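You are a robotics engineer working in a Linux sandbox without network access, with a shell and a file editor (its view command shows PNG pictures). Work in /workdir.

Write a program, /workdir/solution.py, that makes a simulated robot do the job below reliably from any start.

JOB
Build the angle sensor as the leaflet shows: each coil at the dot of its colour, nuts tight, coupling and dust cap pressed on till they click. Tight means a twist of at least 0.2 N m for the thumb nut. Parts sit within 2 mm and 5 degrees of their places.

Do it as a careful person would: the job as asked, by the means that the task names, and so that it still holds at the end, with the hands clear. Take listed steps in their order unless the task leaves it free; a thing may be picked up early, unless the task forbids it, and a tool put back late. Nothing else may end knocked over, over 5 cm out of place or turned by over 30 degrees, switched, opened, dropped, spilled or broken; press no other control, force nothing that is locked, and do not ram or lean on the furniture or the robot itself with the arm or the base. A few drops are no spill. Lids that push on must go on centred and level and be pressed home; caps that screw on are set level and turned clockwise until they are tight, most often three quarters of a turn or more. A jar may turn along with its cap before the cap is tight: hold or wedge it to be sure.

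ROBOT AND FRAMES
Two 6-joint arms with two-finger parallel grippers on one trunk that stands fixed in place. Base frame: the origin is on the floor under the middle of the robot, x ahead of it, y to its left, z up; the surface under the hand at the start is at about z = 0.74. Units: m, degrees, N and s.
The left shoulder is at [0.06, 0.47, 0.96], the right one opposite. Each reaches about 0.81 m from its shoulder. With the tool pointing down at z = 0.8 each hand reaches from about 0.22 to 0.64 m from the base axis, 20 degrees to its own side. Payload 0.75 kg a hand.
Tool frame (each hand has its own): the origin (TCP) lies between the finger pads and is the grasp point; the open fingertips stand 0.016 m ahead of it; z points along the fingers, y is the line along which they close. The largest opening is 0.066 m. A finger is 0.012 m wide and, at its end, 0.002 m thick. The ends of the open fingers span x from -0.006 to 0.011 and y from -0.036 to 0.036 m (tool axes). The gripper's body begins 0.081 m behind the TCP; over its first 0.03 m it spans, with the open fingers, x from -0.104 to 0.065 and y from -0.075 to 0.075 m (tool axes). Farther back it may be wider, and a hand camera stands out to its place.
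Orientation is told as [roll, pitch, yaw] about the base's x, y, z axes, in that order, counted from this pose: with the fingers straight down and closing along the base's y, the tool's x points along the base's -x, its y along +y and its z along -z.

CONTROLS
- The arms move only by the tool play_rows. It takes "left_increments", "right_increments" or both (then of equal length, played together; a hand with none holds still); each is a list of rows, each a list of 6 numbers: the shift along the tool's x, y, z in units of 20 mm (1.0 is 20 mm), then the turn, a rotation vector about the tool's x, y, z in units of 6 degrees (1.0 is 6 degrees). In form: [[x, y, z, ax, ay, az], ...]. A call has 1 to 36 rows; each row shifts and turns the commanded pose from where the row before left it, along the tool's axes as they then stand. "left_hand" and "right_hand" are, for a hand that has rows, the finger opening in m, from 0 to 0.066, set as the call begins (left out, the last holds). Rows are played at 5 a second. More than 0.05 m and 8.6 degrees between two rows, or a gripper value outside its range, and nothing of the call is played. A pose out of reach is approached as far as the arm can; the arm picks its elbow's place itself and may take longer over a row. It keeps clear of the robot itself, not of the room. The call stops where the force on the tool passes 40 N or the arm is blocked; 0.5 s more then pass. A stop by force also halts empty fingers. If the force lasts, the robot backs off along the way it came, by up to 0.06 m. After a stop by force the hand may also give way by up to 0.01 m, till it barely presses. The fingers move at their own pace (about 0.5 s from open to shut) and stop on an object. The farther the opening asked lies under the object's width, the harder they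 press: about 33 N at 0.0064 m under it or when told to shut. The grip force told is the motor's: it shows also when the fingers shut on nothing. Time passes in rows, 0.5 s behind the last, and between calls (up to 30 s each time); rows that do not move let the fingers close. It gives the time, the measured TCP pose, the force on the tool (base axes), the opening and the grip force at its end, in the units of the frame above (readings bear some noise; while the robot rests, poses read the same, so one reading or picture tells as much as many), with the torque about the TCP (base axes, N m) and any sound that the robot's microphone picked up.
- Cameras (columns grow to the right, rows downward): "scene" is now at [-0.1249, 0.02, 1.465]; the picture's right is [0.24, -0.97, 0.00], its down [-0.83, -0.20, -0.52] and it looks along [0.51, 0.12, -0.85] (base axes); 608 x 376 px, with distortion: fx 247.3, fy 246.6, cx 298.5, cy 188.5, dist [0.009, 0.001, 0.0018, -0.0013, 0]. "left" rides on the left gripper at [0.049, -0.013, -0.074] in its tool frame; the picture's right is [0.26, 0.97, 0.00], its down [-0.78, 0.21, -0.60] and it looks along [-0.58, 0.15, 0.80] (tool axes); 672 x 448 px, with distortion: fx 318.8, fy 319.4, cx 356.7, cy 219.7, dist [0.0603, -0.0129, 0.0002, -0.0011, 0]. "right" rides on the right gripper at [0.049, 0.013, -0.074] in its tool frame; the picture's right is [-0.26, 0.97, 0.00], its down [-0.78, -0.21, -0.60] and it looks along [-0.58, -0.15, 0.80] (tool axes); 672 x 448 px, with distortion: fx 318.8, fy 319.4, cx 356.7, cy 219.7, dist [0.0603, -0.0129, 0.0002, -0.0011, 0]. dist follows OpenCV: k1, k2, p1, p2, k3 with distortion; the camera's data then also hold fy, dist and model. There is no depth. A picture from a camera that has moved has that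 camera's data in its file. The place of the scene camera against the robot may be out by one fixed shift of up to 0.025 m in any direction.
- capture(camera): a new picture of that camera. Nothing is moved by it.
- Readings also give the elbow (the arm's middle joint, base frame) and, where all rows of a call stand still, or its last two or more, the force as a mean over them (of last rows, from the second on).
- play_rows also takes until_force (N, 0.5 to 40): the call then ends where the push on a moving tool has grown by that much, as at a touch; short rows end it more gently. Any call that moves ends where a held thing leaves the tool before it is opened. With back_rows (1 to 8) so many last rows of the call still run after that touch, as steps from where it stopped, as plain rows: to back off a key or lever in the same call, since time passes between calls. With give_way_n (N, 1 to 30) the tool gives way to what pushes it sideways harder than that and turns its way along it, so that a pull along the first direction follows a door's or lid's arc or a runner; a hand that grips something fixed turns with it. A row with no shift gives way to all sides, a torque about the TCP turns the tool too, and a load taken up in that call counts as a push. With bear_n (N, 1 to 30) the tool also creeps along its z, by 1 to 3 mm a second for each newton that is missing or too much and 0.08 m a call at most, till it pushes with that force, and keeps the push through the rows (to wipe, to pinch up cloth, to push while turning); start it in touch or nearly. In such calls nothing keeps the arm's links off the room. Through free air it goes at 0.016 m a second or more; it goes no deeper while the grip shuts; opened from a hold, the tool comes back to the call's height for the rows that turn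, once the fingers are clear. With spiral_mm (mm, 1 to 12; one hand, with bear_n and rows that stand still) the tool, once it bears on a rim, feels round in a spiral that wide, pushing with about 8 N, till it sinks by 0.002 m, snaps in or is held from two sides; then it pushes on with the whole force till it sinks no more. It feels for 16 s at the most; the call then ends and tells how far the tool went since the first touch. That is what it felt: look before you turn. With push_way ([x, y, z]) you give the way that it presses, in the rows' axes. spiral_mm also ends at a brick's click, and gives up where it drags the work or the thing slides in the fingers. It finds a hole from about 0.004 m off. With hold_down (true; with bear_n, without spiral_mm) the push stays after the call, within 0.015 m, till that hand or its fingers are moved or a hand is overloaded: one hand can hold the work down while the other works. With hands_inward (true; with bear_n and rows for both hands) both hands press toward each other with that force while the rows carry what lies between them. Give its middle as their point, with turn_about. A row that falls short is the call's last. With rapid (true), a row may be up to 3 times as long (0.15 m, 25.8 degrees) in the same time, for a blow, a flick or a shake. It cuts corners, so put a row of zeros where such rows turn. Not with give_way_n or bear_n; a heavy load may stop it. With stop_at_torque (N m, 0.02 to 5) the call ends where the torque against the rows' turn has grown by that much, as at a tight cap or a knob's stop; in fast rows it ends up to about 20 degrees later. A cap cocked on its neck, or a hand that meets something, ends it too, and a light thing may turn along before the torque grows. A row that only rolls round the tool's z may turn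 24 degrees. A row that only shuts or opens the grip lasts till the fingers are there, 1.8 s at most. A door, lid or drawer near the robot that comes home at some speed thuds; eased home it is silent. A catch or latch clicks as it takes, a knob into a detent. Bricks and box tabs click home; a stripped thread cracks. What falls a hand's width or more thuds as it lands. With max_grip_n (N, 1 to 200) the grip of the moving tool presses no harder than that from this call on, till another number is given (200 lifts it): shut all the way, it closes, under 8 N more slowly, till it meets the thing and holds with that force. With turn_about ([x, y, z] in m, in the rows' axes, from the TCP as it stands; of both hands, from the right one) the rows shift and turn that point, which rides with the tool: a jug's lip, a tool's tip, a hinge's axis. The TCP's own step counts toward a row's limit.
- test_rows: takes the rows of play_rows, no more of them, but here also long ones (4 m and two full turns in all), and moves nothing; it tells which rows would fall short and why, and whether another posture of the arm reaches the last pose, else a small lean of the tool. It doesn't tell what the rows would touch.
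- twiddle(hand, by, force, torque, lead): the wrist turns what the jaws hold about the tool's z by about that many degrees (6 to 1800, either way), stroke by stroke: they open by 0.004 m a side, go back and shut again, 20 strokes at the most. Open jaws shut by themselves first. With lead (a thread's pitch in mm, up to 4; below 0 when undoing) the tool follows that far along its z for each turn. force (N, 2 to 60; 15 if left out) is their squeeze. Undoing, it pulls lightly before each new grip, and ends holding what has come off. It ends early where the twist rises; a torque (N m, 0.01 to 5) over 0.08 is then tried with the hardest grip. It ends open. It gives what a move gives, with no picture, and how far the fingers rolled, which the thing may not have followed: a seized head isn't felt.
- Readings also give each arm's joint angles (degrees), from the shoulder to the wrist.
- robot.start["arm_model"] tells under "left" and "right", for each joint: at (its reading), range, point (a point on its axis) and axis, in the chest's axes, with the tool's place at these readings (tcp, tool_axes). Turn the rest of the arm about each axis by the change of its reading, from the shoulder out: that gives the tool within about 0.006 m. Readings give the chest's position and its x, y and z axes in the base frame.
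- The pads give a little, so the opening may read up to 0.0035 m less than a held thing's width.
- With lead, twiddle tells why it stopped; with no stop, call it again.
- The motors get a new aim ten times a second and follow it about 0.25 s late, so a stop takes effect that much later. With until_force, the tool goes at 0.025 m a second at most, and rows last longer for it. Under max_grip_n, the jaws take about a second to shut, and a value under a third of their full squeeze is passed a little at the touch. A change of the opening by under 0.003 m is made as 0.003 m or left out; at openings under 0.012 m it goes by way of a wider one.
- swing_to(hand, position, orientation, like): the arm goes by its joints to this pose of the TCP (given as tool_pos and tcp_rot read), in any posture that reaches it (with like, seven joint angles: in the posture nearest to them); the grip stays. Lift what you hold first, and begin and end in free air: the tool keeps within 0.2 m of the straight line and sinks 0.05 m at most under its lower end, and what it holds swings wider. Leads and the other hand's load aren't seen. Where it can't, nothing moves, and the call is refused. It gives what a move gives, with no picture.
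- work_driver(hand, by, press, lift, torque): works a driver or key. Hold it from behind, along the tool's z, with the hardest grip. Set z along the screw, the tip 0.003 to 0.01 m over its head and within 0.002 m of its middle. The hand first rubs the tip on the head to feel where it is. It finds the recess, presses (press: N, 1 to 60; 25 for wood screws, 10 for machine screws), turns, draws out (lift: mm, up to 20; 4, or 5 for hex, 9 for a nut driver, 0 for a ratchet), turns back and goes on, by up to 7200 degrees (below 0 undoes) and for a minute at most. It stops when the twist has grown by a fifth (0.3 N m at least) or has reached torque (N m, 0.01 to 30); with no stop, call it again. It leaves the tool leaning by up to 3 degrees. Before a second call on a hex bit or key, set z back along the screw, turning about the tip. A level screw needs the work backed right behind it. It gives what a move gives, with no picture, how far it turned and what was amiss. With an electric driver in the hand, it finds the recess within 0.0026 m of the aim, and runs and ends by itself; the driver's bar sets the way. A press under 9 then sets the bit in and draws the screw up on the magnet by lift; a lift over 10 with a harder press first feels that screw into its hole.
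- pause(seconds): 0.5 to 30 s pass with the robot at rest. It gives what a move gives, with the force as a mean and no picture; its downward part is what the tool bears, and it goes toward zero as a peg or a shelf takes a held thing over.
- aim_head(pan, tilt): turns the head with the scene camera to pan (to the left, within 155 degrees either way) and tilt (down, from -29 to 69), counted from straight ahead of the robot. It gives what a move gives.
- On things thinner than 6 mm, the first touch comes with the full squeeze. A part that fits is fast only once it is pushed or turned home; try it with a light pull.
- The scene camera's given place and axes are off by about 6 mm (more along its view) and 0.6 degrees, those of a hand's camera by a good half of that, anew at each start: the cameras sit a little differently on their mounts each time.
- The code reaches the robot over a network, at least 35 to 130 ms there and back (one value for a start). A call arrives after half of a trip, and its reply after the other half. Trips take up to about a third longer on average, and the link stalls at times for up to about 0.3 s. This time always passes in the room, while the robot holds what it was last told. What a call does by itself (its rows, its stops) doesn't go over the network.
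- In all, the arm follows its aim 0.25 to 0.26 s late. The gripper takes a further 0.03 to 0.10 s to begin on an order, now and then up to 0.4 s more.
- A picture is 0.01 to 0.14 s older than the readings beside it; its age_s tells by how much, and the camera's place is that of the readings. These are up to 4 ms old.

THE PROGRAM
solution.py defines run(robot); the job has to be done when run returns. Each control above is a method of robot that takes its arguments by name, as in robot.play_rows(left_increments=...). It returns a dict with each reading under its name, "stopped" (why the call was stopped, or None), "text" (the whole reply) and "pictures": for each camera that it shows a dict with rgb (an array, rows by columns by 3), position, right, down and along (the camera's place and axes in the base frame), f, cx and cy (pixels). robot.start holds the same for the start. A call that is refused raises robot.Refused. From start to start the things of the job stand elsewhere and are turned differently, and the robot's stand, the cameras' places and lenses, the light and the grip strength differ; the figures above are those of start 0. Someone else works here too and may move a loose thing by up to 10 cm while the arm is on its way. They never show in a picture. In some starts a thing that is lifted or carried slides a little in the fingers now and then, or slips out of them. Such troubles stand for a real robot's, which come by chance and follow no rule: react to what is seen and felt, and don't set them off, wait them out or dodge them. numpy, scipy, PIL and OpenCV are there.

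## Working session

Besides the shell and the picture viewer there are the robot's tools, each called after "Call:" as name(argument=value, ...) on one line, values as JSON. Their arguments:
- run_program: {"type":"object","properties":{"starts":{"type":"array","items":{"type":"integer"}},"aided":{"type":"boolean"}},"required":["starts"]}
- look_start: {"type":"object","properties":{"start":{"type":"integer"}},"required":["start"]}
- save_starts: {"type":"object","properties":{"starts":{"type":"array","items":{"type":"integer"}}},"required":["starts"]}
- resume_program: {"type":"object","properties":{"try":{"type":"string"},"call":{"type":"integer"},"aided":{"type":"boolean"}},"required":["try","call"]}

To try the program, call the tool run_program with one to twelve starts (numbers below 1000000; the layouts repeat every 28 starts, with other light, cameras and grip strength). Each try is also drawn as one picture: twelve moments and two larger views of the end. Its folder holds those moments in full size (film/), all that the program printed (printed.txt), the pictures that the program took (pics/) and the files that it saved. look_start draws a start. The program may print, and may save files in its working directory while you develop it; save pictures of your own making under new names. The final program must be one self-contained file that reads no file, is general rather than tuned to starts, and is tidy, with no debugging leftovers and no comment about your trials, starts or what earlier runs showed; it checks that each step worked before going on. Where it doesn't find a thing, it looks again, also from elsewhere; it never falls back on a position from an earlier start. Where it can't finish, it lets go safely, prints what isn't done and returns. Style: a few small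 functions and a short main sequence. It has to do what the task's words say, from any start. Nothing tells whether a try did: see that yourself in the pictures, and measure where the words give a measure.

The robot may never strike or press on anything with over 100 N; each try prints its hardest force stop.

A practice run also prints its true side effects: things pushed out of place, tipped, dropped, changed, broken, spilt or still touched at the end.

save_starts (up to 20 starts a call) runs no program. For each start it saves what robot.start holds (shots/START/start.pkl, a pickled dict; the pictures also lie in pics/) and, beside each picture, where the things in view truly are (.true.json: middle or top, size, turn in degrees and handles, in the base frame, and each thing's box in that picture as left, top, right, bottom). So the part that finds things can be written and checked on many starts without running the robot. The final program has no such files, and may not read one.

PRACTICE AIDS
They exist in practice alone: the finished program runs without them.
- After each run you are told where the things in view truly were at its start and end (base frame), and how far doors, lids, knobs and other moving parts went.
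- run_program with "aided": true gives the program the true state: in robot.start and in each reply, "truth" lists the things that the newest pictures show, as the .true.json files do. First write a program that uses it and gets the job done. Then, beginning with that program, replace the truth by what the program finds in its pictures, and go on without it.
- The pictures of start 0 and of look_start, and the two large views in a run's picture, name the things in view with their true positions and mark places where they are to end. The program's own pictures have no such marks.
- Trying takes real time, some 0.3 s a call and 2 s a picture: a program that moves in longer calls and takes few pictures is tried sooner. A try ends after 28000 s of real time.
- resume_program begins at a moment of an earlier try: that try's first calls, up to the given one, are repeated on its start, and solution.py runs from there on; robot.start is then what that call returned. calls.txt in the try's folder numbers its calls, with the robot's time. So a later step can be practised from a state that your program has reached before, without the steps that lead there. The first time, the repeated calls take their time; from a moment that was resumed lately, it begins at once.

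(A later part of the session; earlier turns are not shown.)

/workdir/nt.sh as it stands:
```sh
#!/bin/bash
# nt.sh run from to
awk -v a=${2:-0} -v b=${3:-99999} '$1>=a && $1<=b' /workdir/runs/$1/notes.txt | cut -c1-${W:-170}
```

```bash
cd /workdir && ./nt.sh 050_start1 200 | grep -v -e found -e press | cut -c1-130 | awk '!/peck/ || $3<3'; python show.py s2 c330 050_start1 131 152 154 187
```

```text
204 sensor 0.75 671 [-0.4,-0.4,-0.1,-0.0,0.0,0.0]
204 SEATED? 0.36 170 [0.5,0.4,0.1,-0.2,0.0,-0.0] free 0.81 170 [0.1,-0.3,1.2,-6.9,7.1,-0.1] true None None
204 !! The bearing is not in its seat yet.
204 route bearing 1 left 5.15 10.0 4.49 0.65781915
204 route bearing 1 left 5.15 10.0 4.49 0.65781915
207 loose 0.77 0 [-2.2,-1.1,1.7,-0.4,2.0,-0.1]
218 gripped 35.1 [4.0,1.0,0.4] q3 47.43
219 !! Trying again: the fingers did not close on the bearing
221 route bearing 1 right 2.42 15.0 1.56 0.8620774
224 loose 0.83 0 [2.6,1.6,-1.1,1.3,-1.1,-0.3]
232 gripped 30.7 [0.2,-0.8,0.3] q3 44.64
260 sensor 0.75 650 [-0.6,-0.4,0.1,-0.1,-0.0,0.0]
260 SEATED? 0.37 169 [0.6,0.3,0.2,-0.0,0.1,0.0] free 0.78 170 [0.2,-0.1,0.9,-7.0,6.9,-0.1] true None None
274 STOP stopped in row 2 (right hand): the force on the tool passed its limit at 44 N (the readings are from after the
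278 sensor 0.74 583 [-0.5,-0.2,0.0,-0.0,-0.1,-0.0]
278 SEATED? 0.4 170 [0.5,0.7,0.2,-0.1,0.0,-0.0] free 0.71 172 [0.3,0.2,0.2,-6.1,6.2,-0.1] true None None
278 !! The bearing is not in its seat yet.
278 route bearing 1 left 4.22 10.0 3.56 0.65781915
278 route bearing 1 left 4.22 10.0 3.56 0.65781915
281 loose 0.72 0 [-1.2,-2.4,0.7,-1.7,-1.8,0.3]
288 !! Trying again: something is in the way of the fingers
290 route bearing 1 right 5.24 10.0 4.59 0.6447014
290 route bearing 1 right 5.24 10.0 4.59 0.6447014
293 loose 0.76 0 [0.9,1.5,-0.3,0.9,1.3,-0.3]
301 gripped 30.7 [1.1,2.0,1.8] q3 34.3
304 held 0.66 169 [-0.8,-0.2,-0.7,1.1,-1.0,-0.3]
307 held 0.6 169 [0.1,0.1,-0.2,-0.5,0.3,0.1]
307 sensor 0.17 368 [0.4,-0.2,-0.4,0.0,-0.0,0.1]
312 rim 2.85
313  peck 0 [1.5,-0.7] -0.0 dz 0.1
314  peck 1 [1.8,3.3] 0.0 dz -0.0
315  peck 2 [0.1,-0.7] 0.0 dz -0.0
320 held 0.64 167 [1.3,0.3,-1.2,-0.9,7.5,0.5]
320 sensor 0.19 364 [-0.3,-0.2,0.4,-0.0,-0.0,0.0]
332 held 0.56 141 [0.5,0.1,-0.6,0.1,2.2,-0.0]
332 sensor 0.2 338 [0.4,-1.1,-0.2,-0.0,-0.1,0.0]
344 held 0.56 167 [-0.7,0.0,0.7,-0.7,-2.0,0.4]
344 sensor 0.17 375 [0.2,-0.0,-0.1,0.0,0.0,0.0]
356 held 0.54 139 [0.9,0.1,-1.2,0.1,2.5,-0.0]
356 sensor 0.24 337 [-0.3,-1.1,-0.0,0.1,-0.1,0.3]
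366 !! Trying again: the bearing does not go in
371 held 0.63 167 [-0.2,-0.4,0.5,0.5,0.8,-0.4]
378 route bearing 1 right 0.78 5.0 0.19 0.5910572
380 loose 0.7 0 [0.1,1.5,-1.7,1.8,-0.0,0.0]
383 gripped 30.4 [-0.2,1.8,-0.6] q3 60.64
385 held 0.72 166 [-1.4,0.1,1.1,-0.5,-2.0,0.1]
388 held 0.56 164 [0.1,-0.2,-0.1,1.5,1.1,-0.2]
388 sensor 0.2 400 [0.2,-0.0,0.1,-0.0,0.1,-0.0]
390 rim 5.16
391  peck 0 [0.6,2.0] 0.0 dz -0.0
392  peck 1 [0.6,0.9] 0.0 dz -0.4
393  peck 2 [0.2,-0.7] 0.0 dz -0.4
414 sensor 0.22 527 [0.2,-0.4,0.0,0.0,-0.0,0.0]
414 SEATED? 0.25 167 [0.4,0.1,0.0,0.0,0.0,0.0] free 0.51 191 [1.3,0.3,5.8,-1.1,-2.5,44.0] true None None
431 sensor 0.21 526 [0.1,-0.0,-0.0,-0.1,-0.0,-0.0]
431 SEATED? 0.24 170 [0.2,0.3,0.0,-0.0,0.0,-0.0] free 0.51 192 [1.5,0.3,5.8,-2.0,-4.1,44.0] true None None
431 !! The bearing is not in its seat yet.
431 route bearing 1 right 1.0 5.0 0.4 0.5910572
433 loose 0.73 0 [1.8,2.5,-6.7,-2.0,3.3,-0.3]
433 route bearing 1 left 7.33 5.0 6.17 1.158167
433 route bearing 1 left 7.33 5.0 6.17 1.158167
436 loose 0.77 0 [-1.8,-0.1,-1.3,0.8,1.6,-0.2]
443 !! Trying again: something is in the way of the fingers
```

```bash
cd /workdir && ./nt.sh 050_start7 0 215| grep -v -e found  | cut -c1-130 | awk '!/press/ || $3==4 || $3>30'
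```

```text
83 ===== 0 bearing t 151 cpu 35 rss [260,169]
83 route bearing 1 left 3.37 35.0 0.74 2.6265426
86 loose 0.7 0 [0.9,-0.2,-0.8,-1.0,0.4,0.1]
94 gripped 30.1 [-0.9,-0.4,-0.9] q3 70.63
96 held 0.62 158 [-0.6,-0.1,-0.4,-0.5,0.3,0.6]
99 held 0.65 158 [0.2,-0.1,0.5,0.4,1.4,-0.5]
99 sensor 0.56 410 [-0.3,0.2,0.2,0.3,0.0,0.0]
103 rim 6.71
104  peck 0 [0.6,-0.2] -0.0 dz -0.3
105  peck 1 [-1.3,0.0] 0.0 dz 0.2
106  peck 2 [-2.0,-1.0] 0.0 dz 0.1
107  peck 3 [-0.6,-1.4] 0.0 dz 0.1
108  peck 4 [-0.3,-1.0] -0.0 dz 0.1
109  peck 5 [0.8,0.0] -0.0 dz -0.7
111 held 0.63 162 [2.0,-0.0,0.6,0.1,2.4,-0.1]
111 sensor 0.55 427 [-0.9,0.2,0.5,0.2,-0.0,0.1]
114  peck 6 [-2.7,-0.1] -0.0 dz -1.6
121 press 4 [-0.5,0.9,4.4] 
128 press 32 [5.9,6.5,0.2] 
132 sensor 0.72 551 [-0.8,0.7,-0.2,0.2,-0.1,0.2]
132 SEATED? 0.27 165 [-0.3,-0.2,-0.1,0.1,0.0,0.0] free 0.42 165 [-0.3,-0.3,0.5,2.3,7.0,-0.1] true None None
135 press 4 [1.0,0.6,3.2] 
144 sensor 0.69 590 [-0.7,0.4,-0.2,0.2,-0.1,0.2]
144 SEATED? 0.27 165 [-0.0,-0.1,0.0,0.1,0.0,0.0] free 0.65 167 [-0.1,-0.6,0.7,3.1,10.5,-0.3] true None None
144 !! The bearing is not in its seat yet.
144 route bearing 1 right 4.57 20.0 3.38 1.1844248
144 route bearing 1 right 4.57 20.0 3.38 1.1844248
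147 loose 0.75 0 [-1.0,2.5,0.9,0.9,-0.7,-0.2]
156 !! Trying again: something is in the way of the fingers
158 route bearing 1 left 8.05 40.0 4.91 3.137267
158 route bearing 1 left 8.05 40.0 4.91 3.137267
161 loose 0.73 0 [-0.5,-1.2,0.2,-0.6,1.1,0.3]
170 gripped 35.0 [2.7,2.5,-0.4] q3 32.82
171 !! Trying again: the fingers did not close on the bearing
173 route bearing 1 right 7.86 30.0 5.89 1.9701357
173 route bearing 1 right 7.86 30.0 5.89 1.9701357
176 loose 0.75 0 [1.5,0.7,0.4,-2.4,-0.4,0.5]
184 gripped 30.1 [-0.3,-0.3,1.0] q3 32.61
199 press 4 [0.7,1.9,6.4] 
208 sensor 0.74 520 [-0.6,-0.2,0.3,-0.2,-0.1,-0.1]
208 SEATED? 0.67 165 [-0.1,-0.3,-0.1,0.0,-0.2,-0.0] free 0.68 165 [0.4,0.0,-0.7,0.2,-1.2,0.0] true None None
208 ===== 1 blue coil t 348 cpu 46 rss [260,195]
208 route blue coil 1 right 1.26 25.0 0.44 0.81910783
210 loose 0.07 0 [-4.1,-1.8,-0.7,0.8,0.7,0.4]
```

View /workdir/v/a.png

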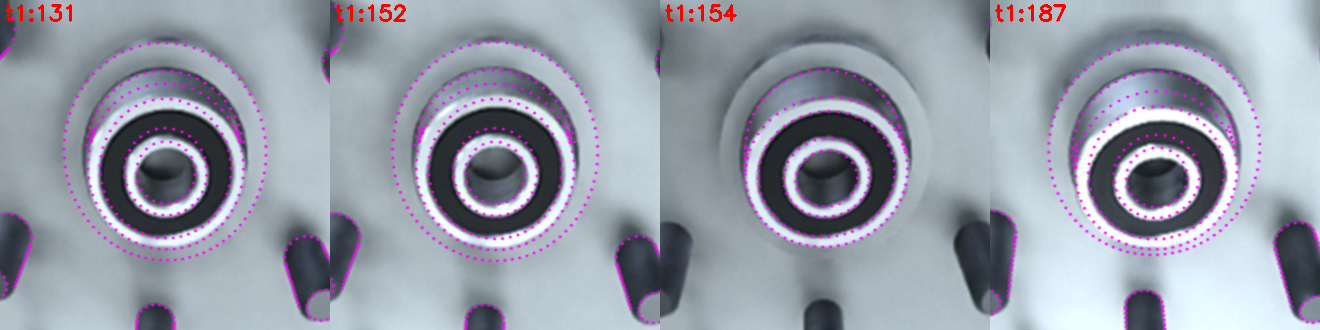

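```bash
cd /workdir && for s in 2 3 4 5 6 7 8 9 15; do echo "== $s"; awk '/=====/{k=$3} k==0||k==13' runs/050_start$s/notes.txt | awk '/=====/{printf "\n  [%s] ",$3} /route/{r=$5" t"$7} /rim/{printf "%s rim %s;",r,$3} /peck/{printf " dz%s",$7} /shoulder/{printf " s%s%s",$3,$4} /press/{split($4,a,","); printf " %s:%s",$3,$4} /SEATED/{printf " => %s\n",$3}' | cut -c1-420 | head -6; done
```

```text
== 2

  [0] left t30.0 rim 4.55; dz-1.3 4:[0.4,-0.7,4.8] 8:[0.3,-0.5,4.5] 12:[0.2,-0.2,4.3] 16:[0.2,-0.2,4.0] 20:[-0.6,0.8,-0.3] 24:[-0.3,0.9,-0.6] => 0.62

  [13]  dz-8.7 s5[0.7,-0.1,12.4] s8[0.6,0.6,11.8] s12[0.5,0.3,10.9] s16[-0.6,-0.5,9.0] s16[-0.4,-0.8,7.4] 4:[-0.5,1.9,7.7] 8:[-0.3,1.1,6.7] 12:[-0.3,1.1,6.6] 16:[-0.4,1.3,6.3] 20:[-0.8,1.0,5.1] 24:[-1.6,0.3,0.2] 28:[-0.9,0.8,-1.7] 32:[-0.7,0.9,-1.8] => 0.54
== 3

  [0] left t20.0 rim 5.07; dz-2.0 4:[-0.7,-1.0,6.7] 8:[-1.4,1.0,4.0] 12:[-0.7,0.5,2.3] 16:[-0.7,0.6,1.7] 20:[-0.8,0.9,-0.6] 24:[-0.7,0.9,-0.6] => 0.75

  [13]  dz-9.1 s5[-0.3,0.4,12.8] s8[1.1,-0.8,12.7] s12[1.1,-1.0,12.2] s16[0.7,-0.2,10.9] s16[0.6,-0.2,10.3] s20[0.3,0.5,7.8] 4:[1.7,-2.2,11.0] 8:[1.0,-1.3,10.5] 12:[0.9,-1.1,10.5] 16:[0.8,-1.0,10.4] 20:[0.8,-1.0,10.3] 24:[0.8,-0.9,10.0] 28:[1.0,-0.7,9.8] 32:[-0.6,-0.1,5.2] 35:[0.3,-0.5,4.9] => 0.3
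 4:[1.1,-0.5,5.5] 8:[1.1,-0.1,5.1] 12:[1.1,-0.2,5.0] 16:[1.5,-0.2,4.9] 20:[1.6,-0.1,3.0] 24:[0.9,0.5,-1.1] 28:[1.4,0.1,-1.3] => 0.64
== 4

  [0] left t0.0 rim 5.72; dz-1.5 4:[0.1,0.0,4.5] 8:[1.0,-0.8,4.5] 12:[1.0,-0.7,4.4] 16:[1.1,-0.7,4.4] 20:[1.0,-0.7,0.3] 24:[1.1,-0.5,-0.2] 28:[1.1,-0.4,-0.2] => 0.71

  [13] 
== 5

  [0] left t0.0 rim 5.33; dz-1.5 4:[0.5,-0.3,5.4] 8:[0.5,-0.4,4.4] 12:[0.6,-0.2,3.4] 16:[0.6,-0.2,1.8] 20:[0.5,-0.3,0.6] 24:[0.6,-0.3,0.5] => 0.73

  [13]  dz-7.1 s5[0.2,0.0,9.9] s8[1.2,0.6,9.6] s12[0.9,1.0,7.7] 4:[0.3,0.3,8.1] 8:[-0.3,0.3,7.4] 12:[-0.5,0.2,7.4] 16:[-0.7,-1.0,7.5] 20:[-0.6,-0.7,6.5] 24:[-0.9,-1.1,0.8] 28:[-0.4,-0.9,-1.0] 32:[-0.2,-0.8,-1.1] => 0.68
== 6

  [0] left t0.0 rim 4.92; dz-1.1 4:[-1.7,0.9,4.2] 8:[-0.8,0.2,3.6] 12:[-0.6,-0.1,2.3] 16:[-0.5,-0.1,2.0] 20:[-0.8,-0.1,-0.6] 24:[-0.7,-0.0,-0.8] => 0.8

  [13]  dz-10.7 s5[0.2,-0.4,11.3] s8[0.4,-0.6,11.1] s12[0.3,-0.4,10.8] s16[0.5,-0.2,10.3] s16[0.7,-0.4,10.1] s20[0.4,-0.5,8.0] 4:[2.2,-1.7,11.4] 8:[1.1,-0.4,11.4] 12:[0.6,0.1,11.2] 16:[0.8,-0.0,11.1] 20:[0.5,0.1,11.0] 24:[-0.4,1.0,7.2] 28:[-0.8,1.1,1.5] 32:[-0.6,0.6,-1.5] 35:[-0.5,0.7,-1.7] => 0.73
== 7

  [0] left t35.0 rim 6.71; dz-0.3 dz0.2 dz0.1 dz0.1 dz0.1 dz-0.7 dz-1.6 4:[-0.5,0.9,4.4] 8:[1.9,3.3,3.3] 12:[2.4,3.8,3.3] 16:[4.2,5.1,2.2] 20:[5.3,6.4,0.7] 24:[5.3,6.4,0.7] 28:[5.8,6.5,0.2] 32:[5.9,6.5,0.2] => 0.27
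 4:[1.0,0.6,3.2] 8:[3.8,3.1,2.5] 12:[5.2,4.6,1.1] 16:[6.2,4.6,0.3] 20:[6.3,4.6,0.3] 24:[6.3,4.7,0.1] => 0.27
 4:[0.7,1.9,6.4] 8:[0.0,1.1,5.0] 12:[-0.6,0.3,3.1] 16:[-1.5,-0.2,0.2] 20:[-1.6,-0.4,-1.1] 24:[-1.4,-0.4,-1.2] => 0.67

  [13] 
== 8

  [0] left t0.0 rim 5.35; dz-1.2 4:[0.4,-1.3,6.0] 8:[-0.9,0.1,4.5] 12:[-0.9,0.2,4.0] 16:[-0.7,0.2,2.6] 20:[-0.6,0.2,-0.2] 24:[-0.5,0.2,-0.4] => 0.72

  [13]  dz-6.5 s5[0.4,0.6,11.2] s8[0.4,0.4,11.0] s12[0.4,0.4,10.7] s16[0.3,0.2,9.7] s16[-0.7,-1.3,9.0] 4:[0.9,2.0,9.9] 8:[-0.0,0.7,9.9] 12:[0.4,1.1,9.6] 16:[0.1,0.6,9.5] 20:[0.0,0.0,7.2] 24:[-0.3,-0.0,2.3] 28:[-0.0,0.5,-1.3] 32:[0.0,0.6,-1.4] => 0.72
== 9

  [0] left t0.0 rim 5.85; dz-1.1 4:[0.2,-0.1,6.5] 8:[0.2,-0.1,6.5] 12:[0.2,-0.1,6.4] 16:[-0.2,0.5,4.0] 20:[-0.8,1.0,1.5] 24:[-0.7,1.0,1.5] 28:[-0.7,1.0,1.5] 32:[-0.7,1.1,1.5] 35:[-0.7,1.1,1.6] => 0.76

  [13]  dz-6.0 s5[1.5,-1.0,13.7] s8[-0.4,-0.7,13.6] s12[-0.0,-0.7,13.7] s16[0.4,0.6,10.1] s16[0.1,0.5,9.7] s20[-0.2,1.2,3.4] 4:[0.1,-0.2,5.5] 8:[0.7,-0.3,5.2] 12:[0.3,-0.1,5.0] 16:[0.2,0.1,4.9] 20:[0.0,0.2,2.7] 24:[0.4,0.1,1.3] 28:[0.5,0.1,1.2] 32:[0.5,0.2,1.3] 35:[0.6,0.3,1.3] => 0.73
== 15

  [0] left t30.0 rim 4.97; dz-1.1 4:[-0.4,0.1,5.0] 8:[0.0,-0.3,4.5] 12:[-0.6,-0.1,3.6] 16:[-1.0,0.6,1.1] 20:[-1.4,0.7,-0.7] 24:[-1.4,0.7,-0.9] => 0.66
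```

```bash
cd /workdir && ls && wc -l src/*.py exp/*.py && cat mk.sh sm.sh nt.sh && cat exp/lib.py exp/full.py
```

```text
both.sh
cams7.pkl
cams7b.pkl
dev.py
exp
mk.sh
mont.py
nt.sh
pics
runs
shots
show.py
sm.sh
solution.py
src
src_old1
src_old2
start0
sub.py
t1.py
t10.py
t11.py
t12.py
t13.py
t14.py
t15.py
t16.py
t17.py
t18.py
t19.py
t2.py
t20.py
t21.py
t22.py
t23.py
t24.py
t25.py
t26.py
t27.py
t3.py
t30.py
t31.py
t32.py
t33.py
t34.py
t35.py
t36.py
t4.py
t40.py
t41.py
t42.py
t43.py
t44.py
t45.py
t46.py
t47.py
t48.py
t49.py
t5.py
t50.py
t51.py
t6.py
t7.py
t8.py
t9.py
v
    83 src/a_geom.py
   269 src/b_vis.py
   237 src/c_arm.py
    73 src/d_models.py
   274 src/e_bench.py
   230 src/f_survey.py
   175 src/g_plan.py
   185 src/h_hand.py
   429 src/i_build.py
    21 exp/e1.py
    14 exp/e10.py
    40 exp/e11.py
    19 exp/e12.py
    49 exp/e13.py
    14 exp/e14.py
    28 exp/e15.py
    25 exp/e16.py
    10 exp/e17.py
    13 exp/e18.py
    14 exp/e19.py
    30 exp/e2.py
    22 exp/e20.py
    14 exp/e21.py
    35 exp/e22.py
    17 exp/e23.py
    28 exp/e3.py
    24 exp/e4.py
    16 exp/e5.py
    18 exp/e6.py
    37 exp/e7.py
    30 exp/e8.py
    36 exp/e9.py
     5 exp/full.py
    66 exp/kin.py
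   103 exp/lib.py
   122 exp/peck.py
    10 exp/res.py
  2815 total
#!/bin/bash
cd /workdir; cat src/*.py exp/lib.py $(for f in "$@"; do echo exp/$f.py; done) > solution.py; python -c "import ast;ast.parse(open('solution.py').read())"
#!/bin/bash
# sm.sh RUN : summary of troubles
for d in /workdir/runs/$1_*; do echo "== $(basename $d) $(( ($(stat -c %Y $d/printed.txt) - $(stat -c %Y $d/solution.py))/60 )) min: $(grep ===== $d/notes.txt | awk '{if(p)printf "%d ",$1-p;p=$1}')"; awk '/=====/{k=$3} /!!/{n=$1;$1="";$2="";s=k":"$0; c[s]++; if(c[s]==1){o[++m]=s;f[s]=n}} END{for(i=1;i<=m;i++)print "   ",f[o[i]],c[o[i]]"x",o[i]}' $d/notes.txt | sed 's/Trying again: //' | cut -c1-90; done
#!/bin/bash
# nt.sh run from to
awk -v a=${2:-0} -v b=${3:-99999} '$1>=a && $1<=b' /workdir/runs/$1/notes.txt | cut -c1-${W:-170}


import pickle, time, sys
DEBUG=[];CALLS=[];LINES=[];STATE=dict(robot=None,t0=time.process_time(),real=time.time());LIMIT=100
class TimeUp(BaseException): pass
def log(tag,view,arm,**k):
    if not any(d.get('id')==id(view) and d['n']==STATE['robot'].n for d in DEBUG[-3:]):
        k['pic']=dict(rgb=cv2.imencode('.jpg',view.rgb,[cv2.IMWRITE_JPEG_QUALITY,98,cv2.IMWRITE_JPEG_SAMPLING_FACTOR,cv2.IMWRITE_JPEG_SAMPLING_FACTOR_444])[1],f=view.matrix[0,0],fy=view.matrix[1,1],cx=view.matrix[0,2],cy=view.matrix[1,2],dist=view.dist)
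        k['free']=cv2.imencode('.png',view.free)[1]
    if k.get('fit') is not None: k['fit']=tuple(k['fit'])
    b=STATE['robot'].bench
    DEBUG.append(dict(k,tag=tag,id=id(view),n=STATE['robot'].n,camera=view.camera,read=getattr(view,'read_joints',None),h=arm and arm.name,w=arm and arm.width,fitted=len(b.fitted)))
def dump(bench,name='log.pkl'):
    pickle.dump(dict(calls=CALLS,log=DEBUG,base=bench.base,arms={a.name:dict(offsets=a.offsets,mount=a.mount,nominal=a.nominal_mount) for a in bench.arms}),open(name,'wb'))
def note(*a):
    r=STATE['robot']
    line=' '.join(str(np.round(x,1).tolist() if isinstance(x,np.ndarray) else round(float(x),2) if isinstance(x,float) else x) for x in a).replace(', ',',')
    open('notes.txt','a').write('%d %s\n'%(r.n if r else 0,line))
UNITS=np.array([MM,MM,MM,DEG,DEG,DEG])
def note_fit(tag,fit,a,b): note(tag,float(fit.score),fit.count,step_between(a,b)/UNITS)
def note_part(part,score): note('found',part.kind.name,float(score),part.middle/MM,int(np.arccos(np.clip(part.pose[2,2],-1,1))/DEG))
def note_peck(f,count,got,gate): note(' peck',count,np.r_[got[:2]@f.sight[:2],got[:2]@np.cross(UP,f.sight)[:2]]/MM,round(got[2]/DEG,1),'dz',round((f.height()-gate)/MM,1))
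def last_truth():
    t=[c['reply'].get('truth') for c in CALLS[-2:] if c['reply'].get('truth')]
    return t[-1] if t else []
TNAME={'circuit board':'round circuit board','bearing':'ball bearing','coupling':'shaft coupling'}
def true_of(bench,part,base):
    T=last_truth();h=[t for t in T if 'housing' in t['name']];name='coil' if 'coil' in part.kind.name else TNAME.get(part.kind.name,part.kind.name)
    if h: STATE['housing']=np.array(h[0]['centre'])-[0,0,.025]
    if 'housing' not in STATE: return None
    mine=part.middle-base[:3,3];c=[(np.array(t['centre'])-STATE['housing']-mine,t) for t in T if t['name']==name]
    return min(c,key=lambda c:np.linalg.norm(c[0])) if c else None
def note_truth(bench,grip,base):
    c=true_of(bench,grip.part,base)
    if c: note('  true-mine',c[0]/MM,'tilt',c[1].get('tilt'),round(float(np.arccos(min(1,abs(grip.part.pose[2,2])))/DEG),1))
def note_seated(bench,part,seated,free,home):
    c=true_of(bench,Part(part.kind,home),bench.base)
    note('SEATED?',float(seated.score),seated.count,step_between(home,seated.pose)/UNITS,'free',float(free.score),free.count,step_between(home,free.pose)/UNITS,'true',c and c[0]/MM,c and c[1].get('tilt'))
def note_stroke(f,done,stopped):
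    r=CALLS[-1]['reply'];note(' stroke',round(done/DEG),f.miss()[0]/MM,'tq',round(float(f.arm.twist),2),nut_truth(f))
class Rec:
    def __init__(s,robot,n=0): s.robot,s.start,s.Refused,s.n,s.bench,s.clock=robot,robot.start,robot.Refused,n,None,0;STATE['robot']=s
    def __getattr__(s,name):
        def call(**k):
            if time.time()-STATE['real']>LIMIT*60: raise TimeUp()
            r=getattr(s.robot,name)(**k);s.n+=1;s.clock=r.get('clock') or s.clock
            CALLS.append(dict(n=s.n,name=name,args={a:b for a,b in k.items() if 'increments' not in a},reply={a:b for a,b in r.items() if a not in('pictures','text')},
                arms={a.name:dict(command=a.command,goal=a.goal-a.offsets,way=a.way.copy(),rows=len(k[a.name+'_increments'])) for a in (s.bench.arms if s.bench else []) if a.name+'_increments' in k}))
            for t in r.get('truth') or []:
                if 'housing' in t['name']: STATE['housing']=np.array(t['centre'])-[0,0,.025]
            return r
        return call
def _flat(o,memo):
    if isinstance(o,Rec): return ('@robot',)
    if isinstance(o,Kind): return ('@kind',o.name)
    if isinstance(o,View): return None
    if isinstance(o,dict): return {k:_flat(v,memo) for k,v in o.items() if k!='pictures'}
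    if isinstance(o,tuple) and hasattr(o,'_fields'): return ('@nt',type(o).__name__,[_flat(v,memo) for v in o])
    if isinstance(o,(list,tuple)): return type(o)(_flat(v,memo) for v in o)
    if type(o).__name__ in globals() and type(o) is globals()[type(o).__name__] and hasattr(o,'__dict__') and type(o).__module__==Part.__module__:
        if id(o) in memo: return ('@ref',id(o))
        memo[id(o)]=1;return ('@obj',type(o).__name__,id(o),_flat(o.__dict__,memo))
    return o
def _unflat(o,memo,robot):
    if isinstance(o,tuple) and o and isinstance(o[0],str) and o[0][:1]=='@':
        if o[0]=='@robot': return robot
        if o[0]=='@kind': return {k.name:k for k in KINDS}[o[1]]
        if o[0]=='@nt': return globals()[o[1]](*[_unflat(v,memo,robot) for v in o[2]])
        if o[0]=='@ref': return memo[o[1]]
        c=globals()[o[1]];x=memo[o[2]]=c.__new__(c);x.__dict__.update(_unflat(o[3],memo,robot));return x
    if isinstance(o,dict): return {k:_unflat(v,memo,robot) for k,v in o.items()}
    if isinstance(o,(list,tuple)): return type(o)(_unflat(v,memo,robot) for v in o)
    return o
import gzip
def checkpoint(bench):
    r=bench.robot;pickle.dump(_flat(bench,{}),gzip.open(f'ck{r.n}.pkl','wb',1))
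def restore(robot,run,n):
    r=Rec(robot,n);b=r.bench=_unflat(pickle.load(gzip.open(f'/workdir/runs/{run}/ck{n}.pkl','rb')),{},r)
    for a in b.arms: a.lens=View(pickle.load(open('/workdir/shots/0/start.pkl','rb'))['pictures'][a.name],a.mount);w=a.width;a.width=OPEN;a.mask_fingers(a.lens);a.width=w
    for p in b.parts+[b.shaft]:
        if p: p.shape=p.kind.shape
    return b
def recorded(robot):
    r=Rec(robot);r.bench=Bench(r);return r.bench
_print=print
def print(*a):
    note('!!',*a);STATE['said']=STATE.get('said',0)+1
    if STATE['said']<1: _print(STATE['robot'].n,len(STATE['robot'].bench.fitted),*a)
def build(bench,upto=99):
    try:
        for k,seat in enumerate(seats(bench)[:upto]):
            if k<len(bench.fitted): continue
            checkpoint(bench);note('=====',k,seat.kind.name,'t',round(bench.robot.clock),'cpu',round(time.process_time()-STATE['t0']),'rss',rss())
            if not install(bench,seat): _print('FAILED',k,seat.kind.name);break
        checkpoint(bench)
        for a in bench.arms: bench.park(a)
    except TimeUp: _print('TIME UP')
    finally: dump(bench);_print('fitted',len(bench.fitted),'cpu',round(time.process_time()-STATE['t0']),'rss',rss())
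def nut_truth(f):
    c=carry(f.bench.base,f.seat.pose[:3,3]);T=[t for t in last_truth() if 'nut' in t['name'] and np.linalg.norm(np.array(t['centre'])-c)<.025]
    return (T[0]['centre'][2],T[0]['yaw'],T[0]['tilt']) if T else ''
def rss():
def run(robot):
    bench=recorded(robot)
    try: first_search(bench,find_base(bench))
    finally: dump(bench)
    build(bench)
```

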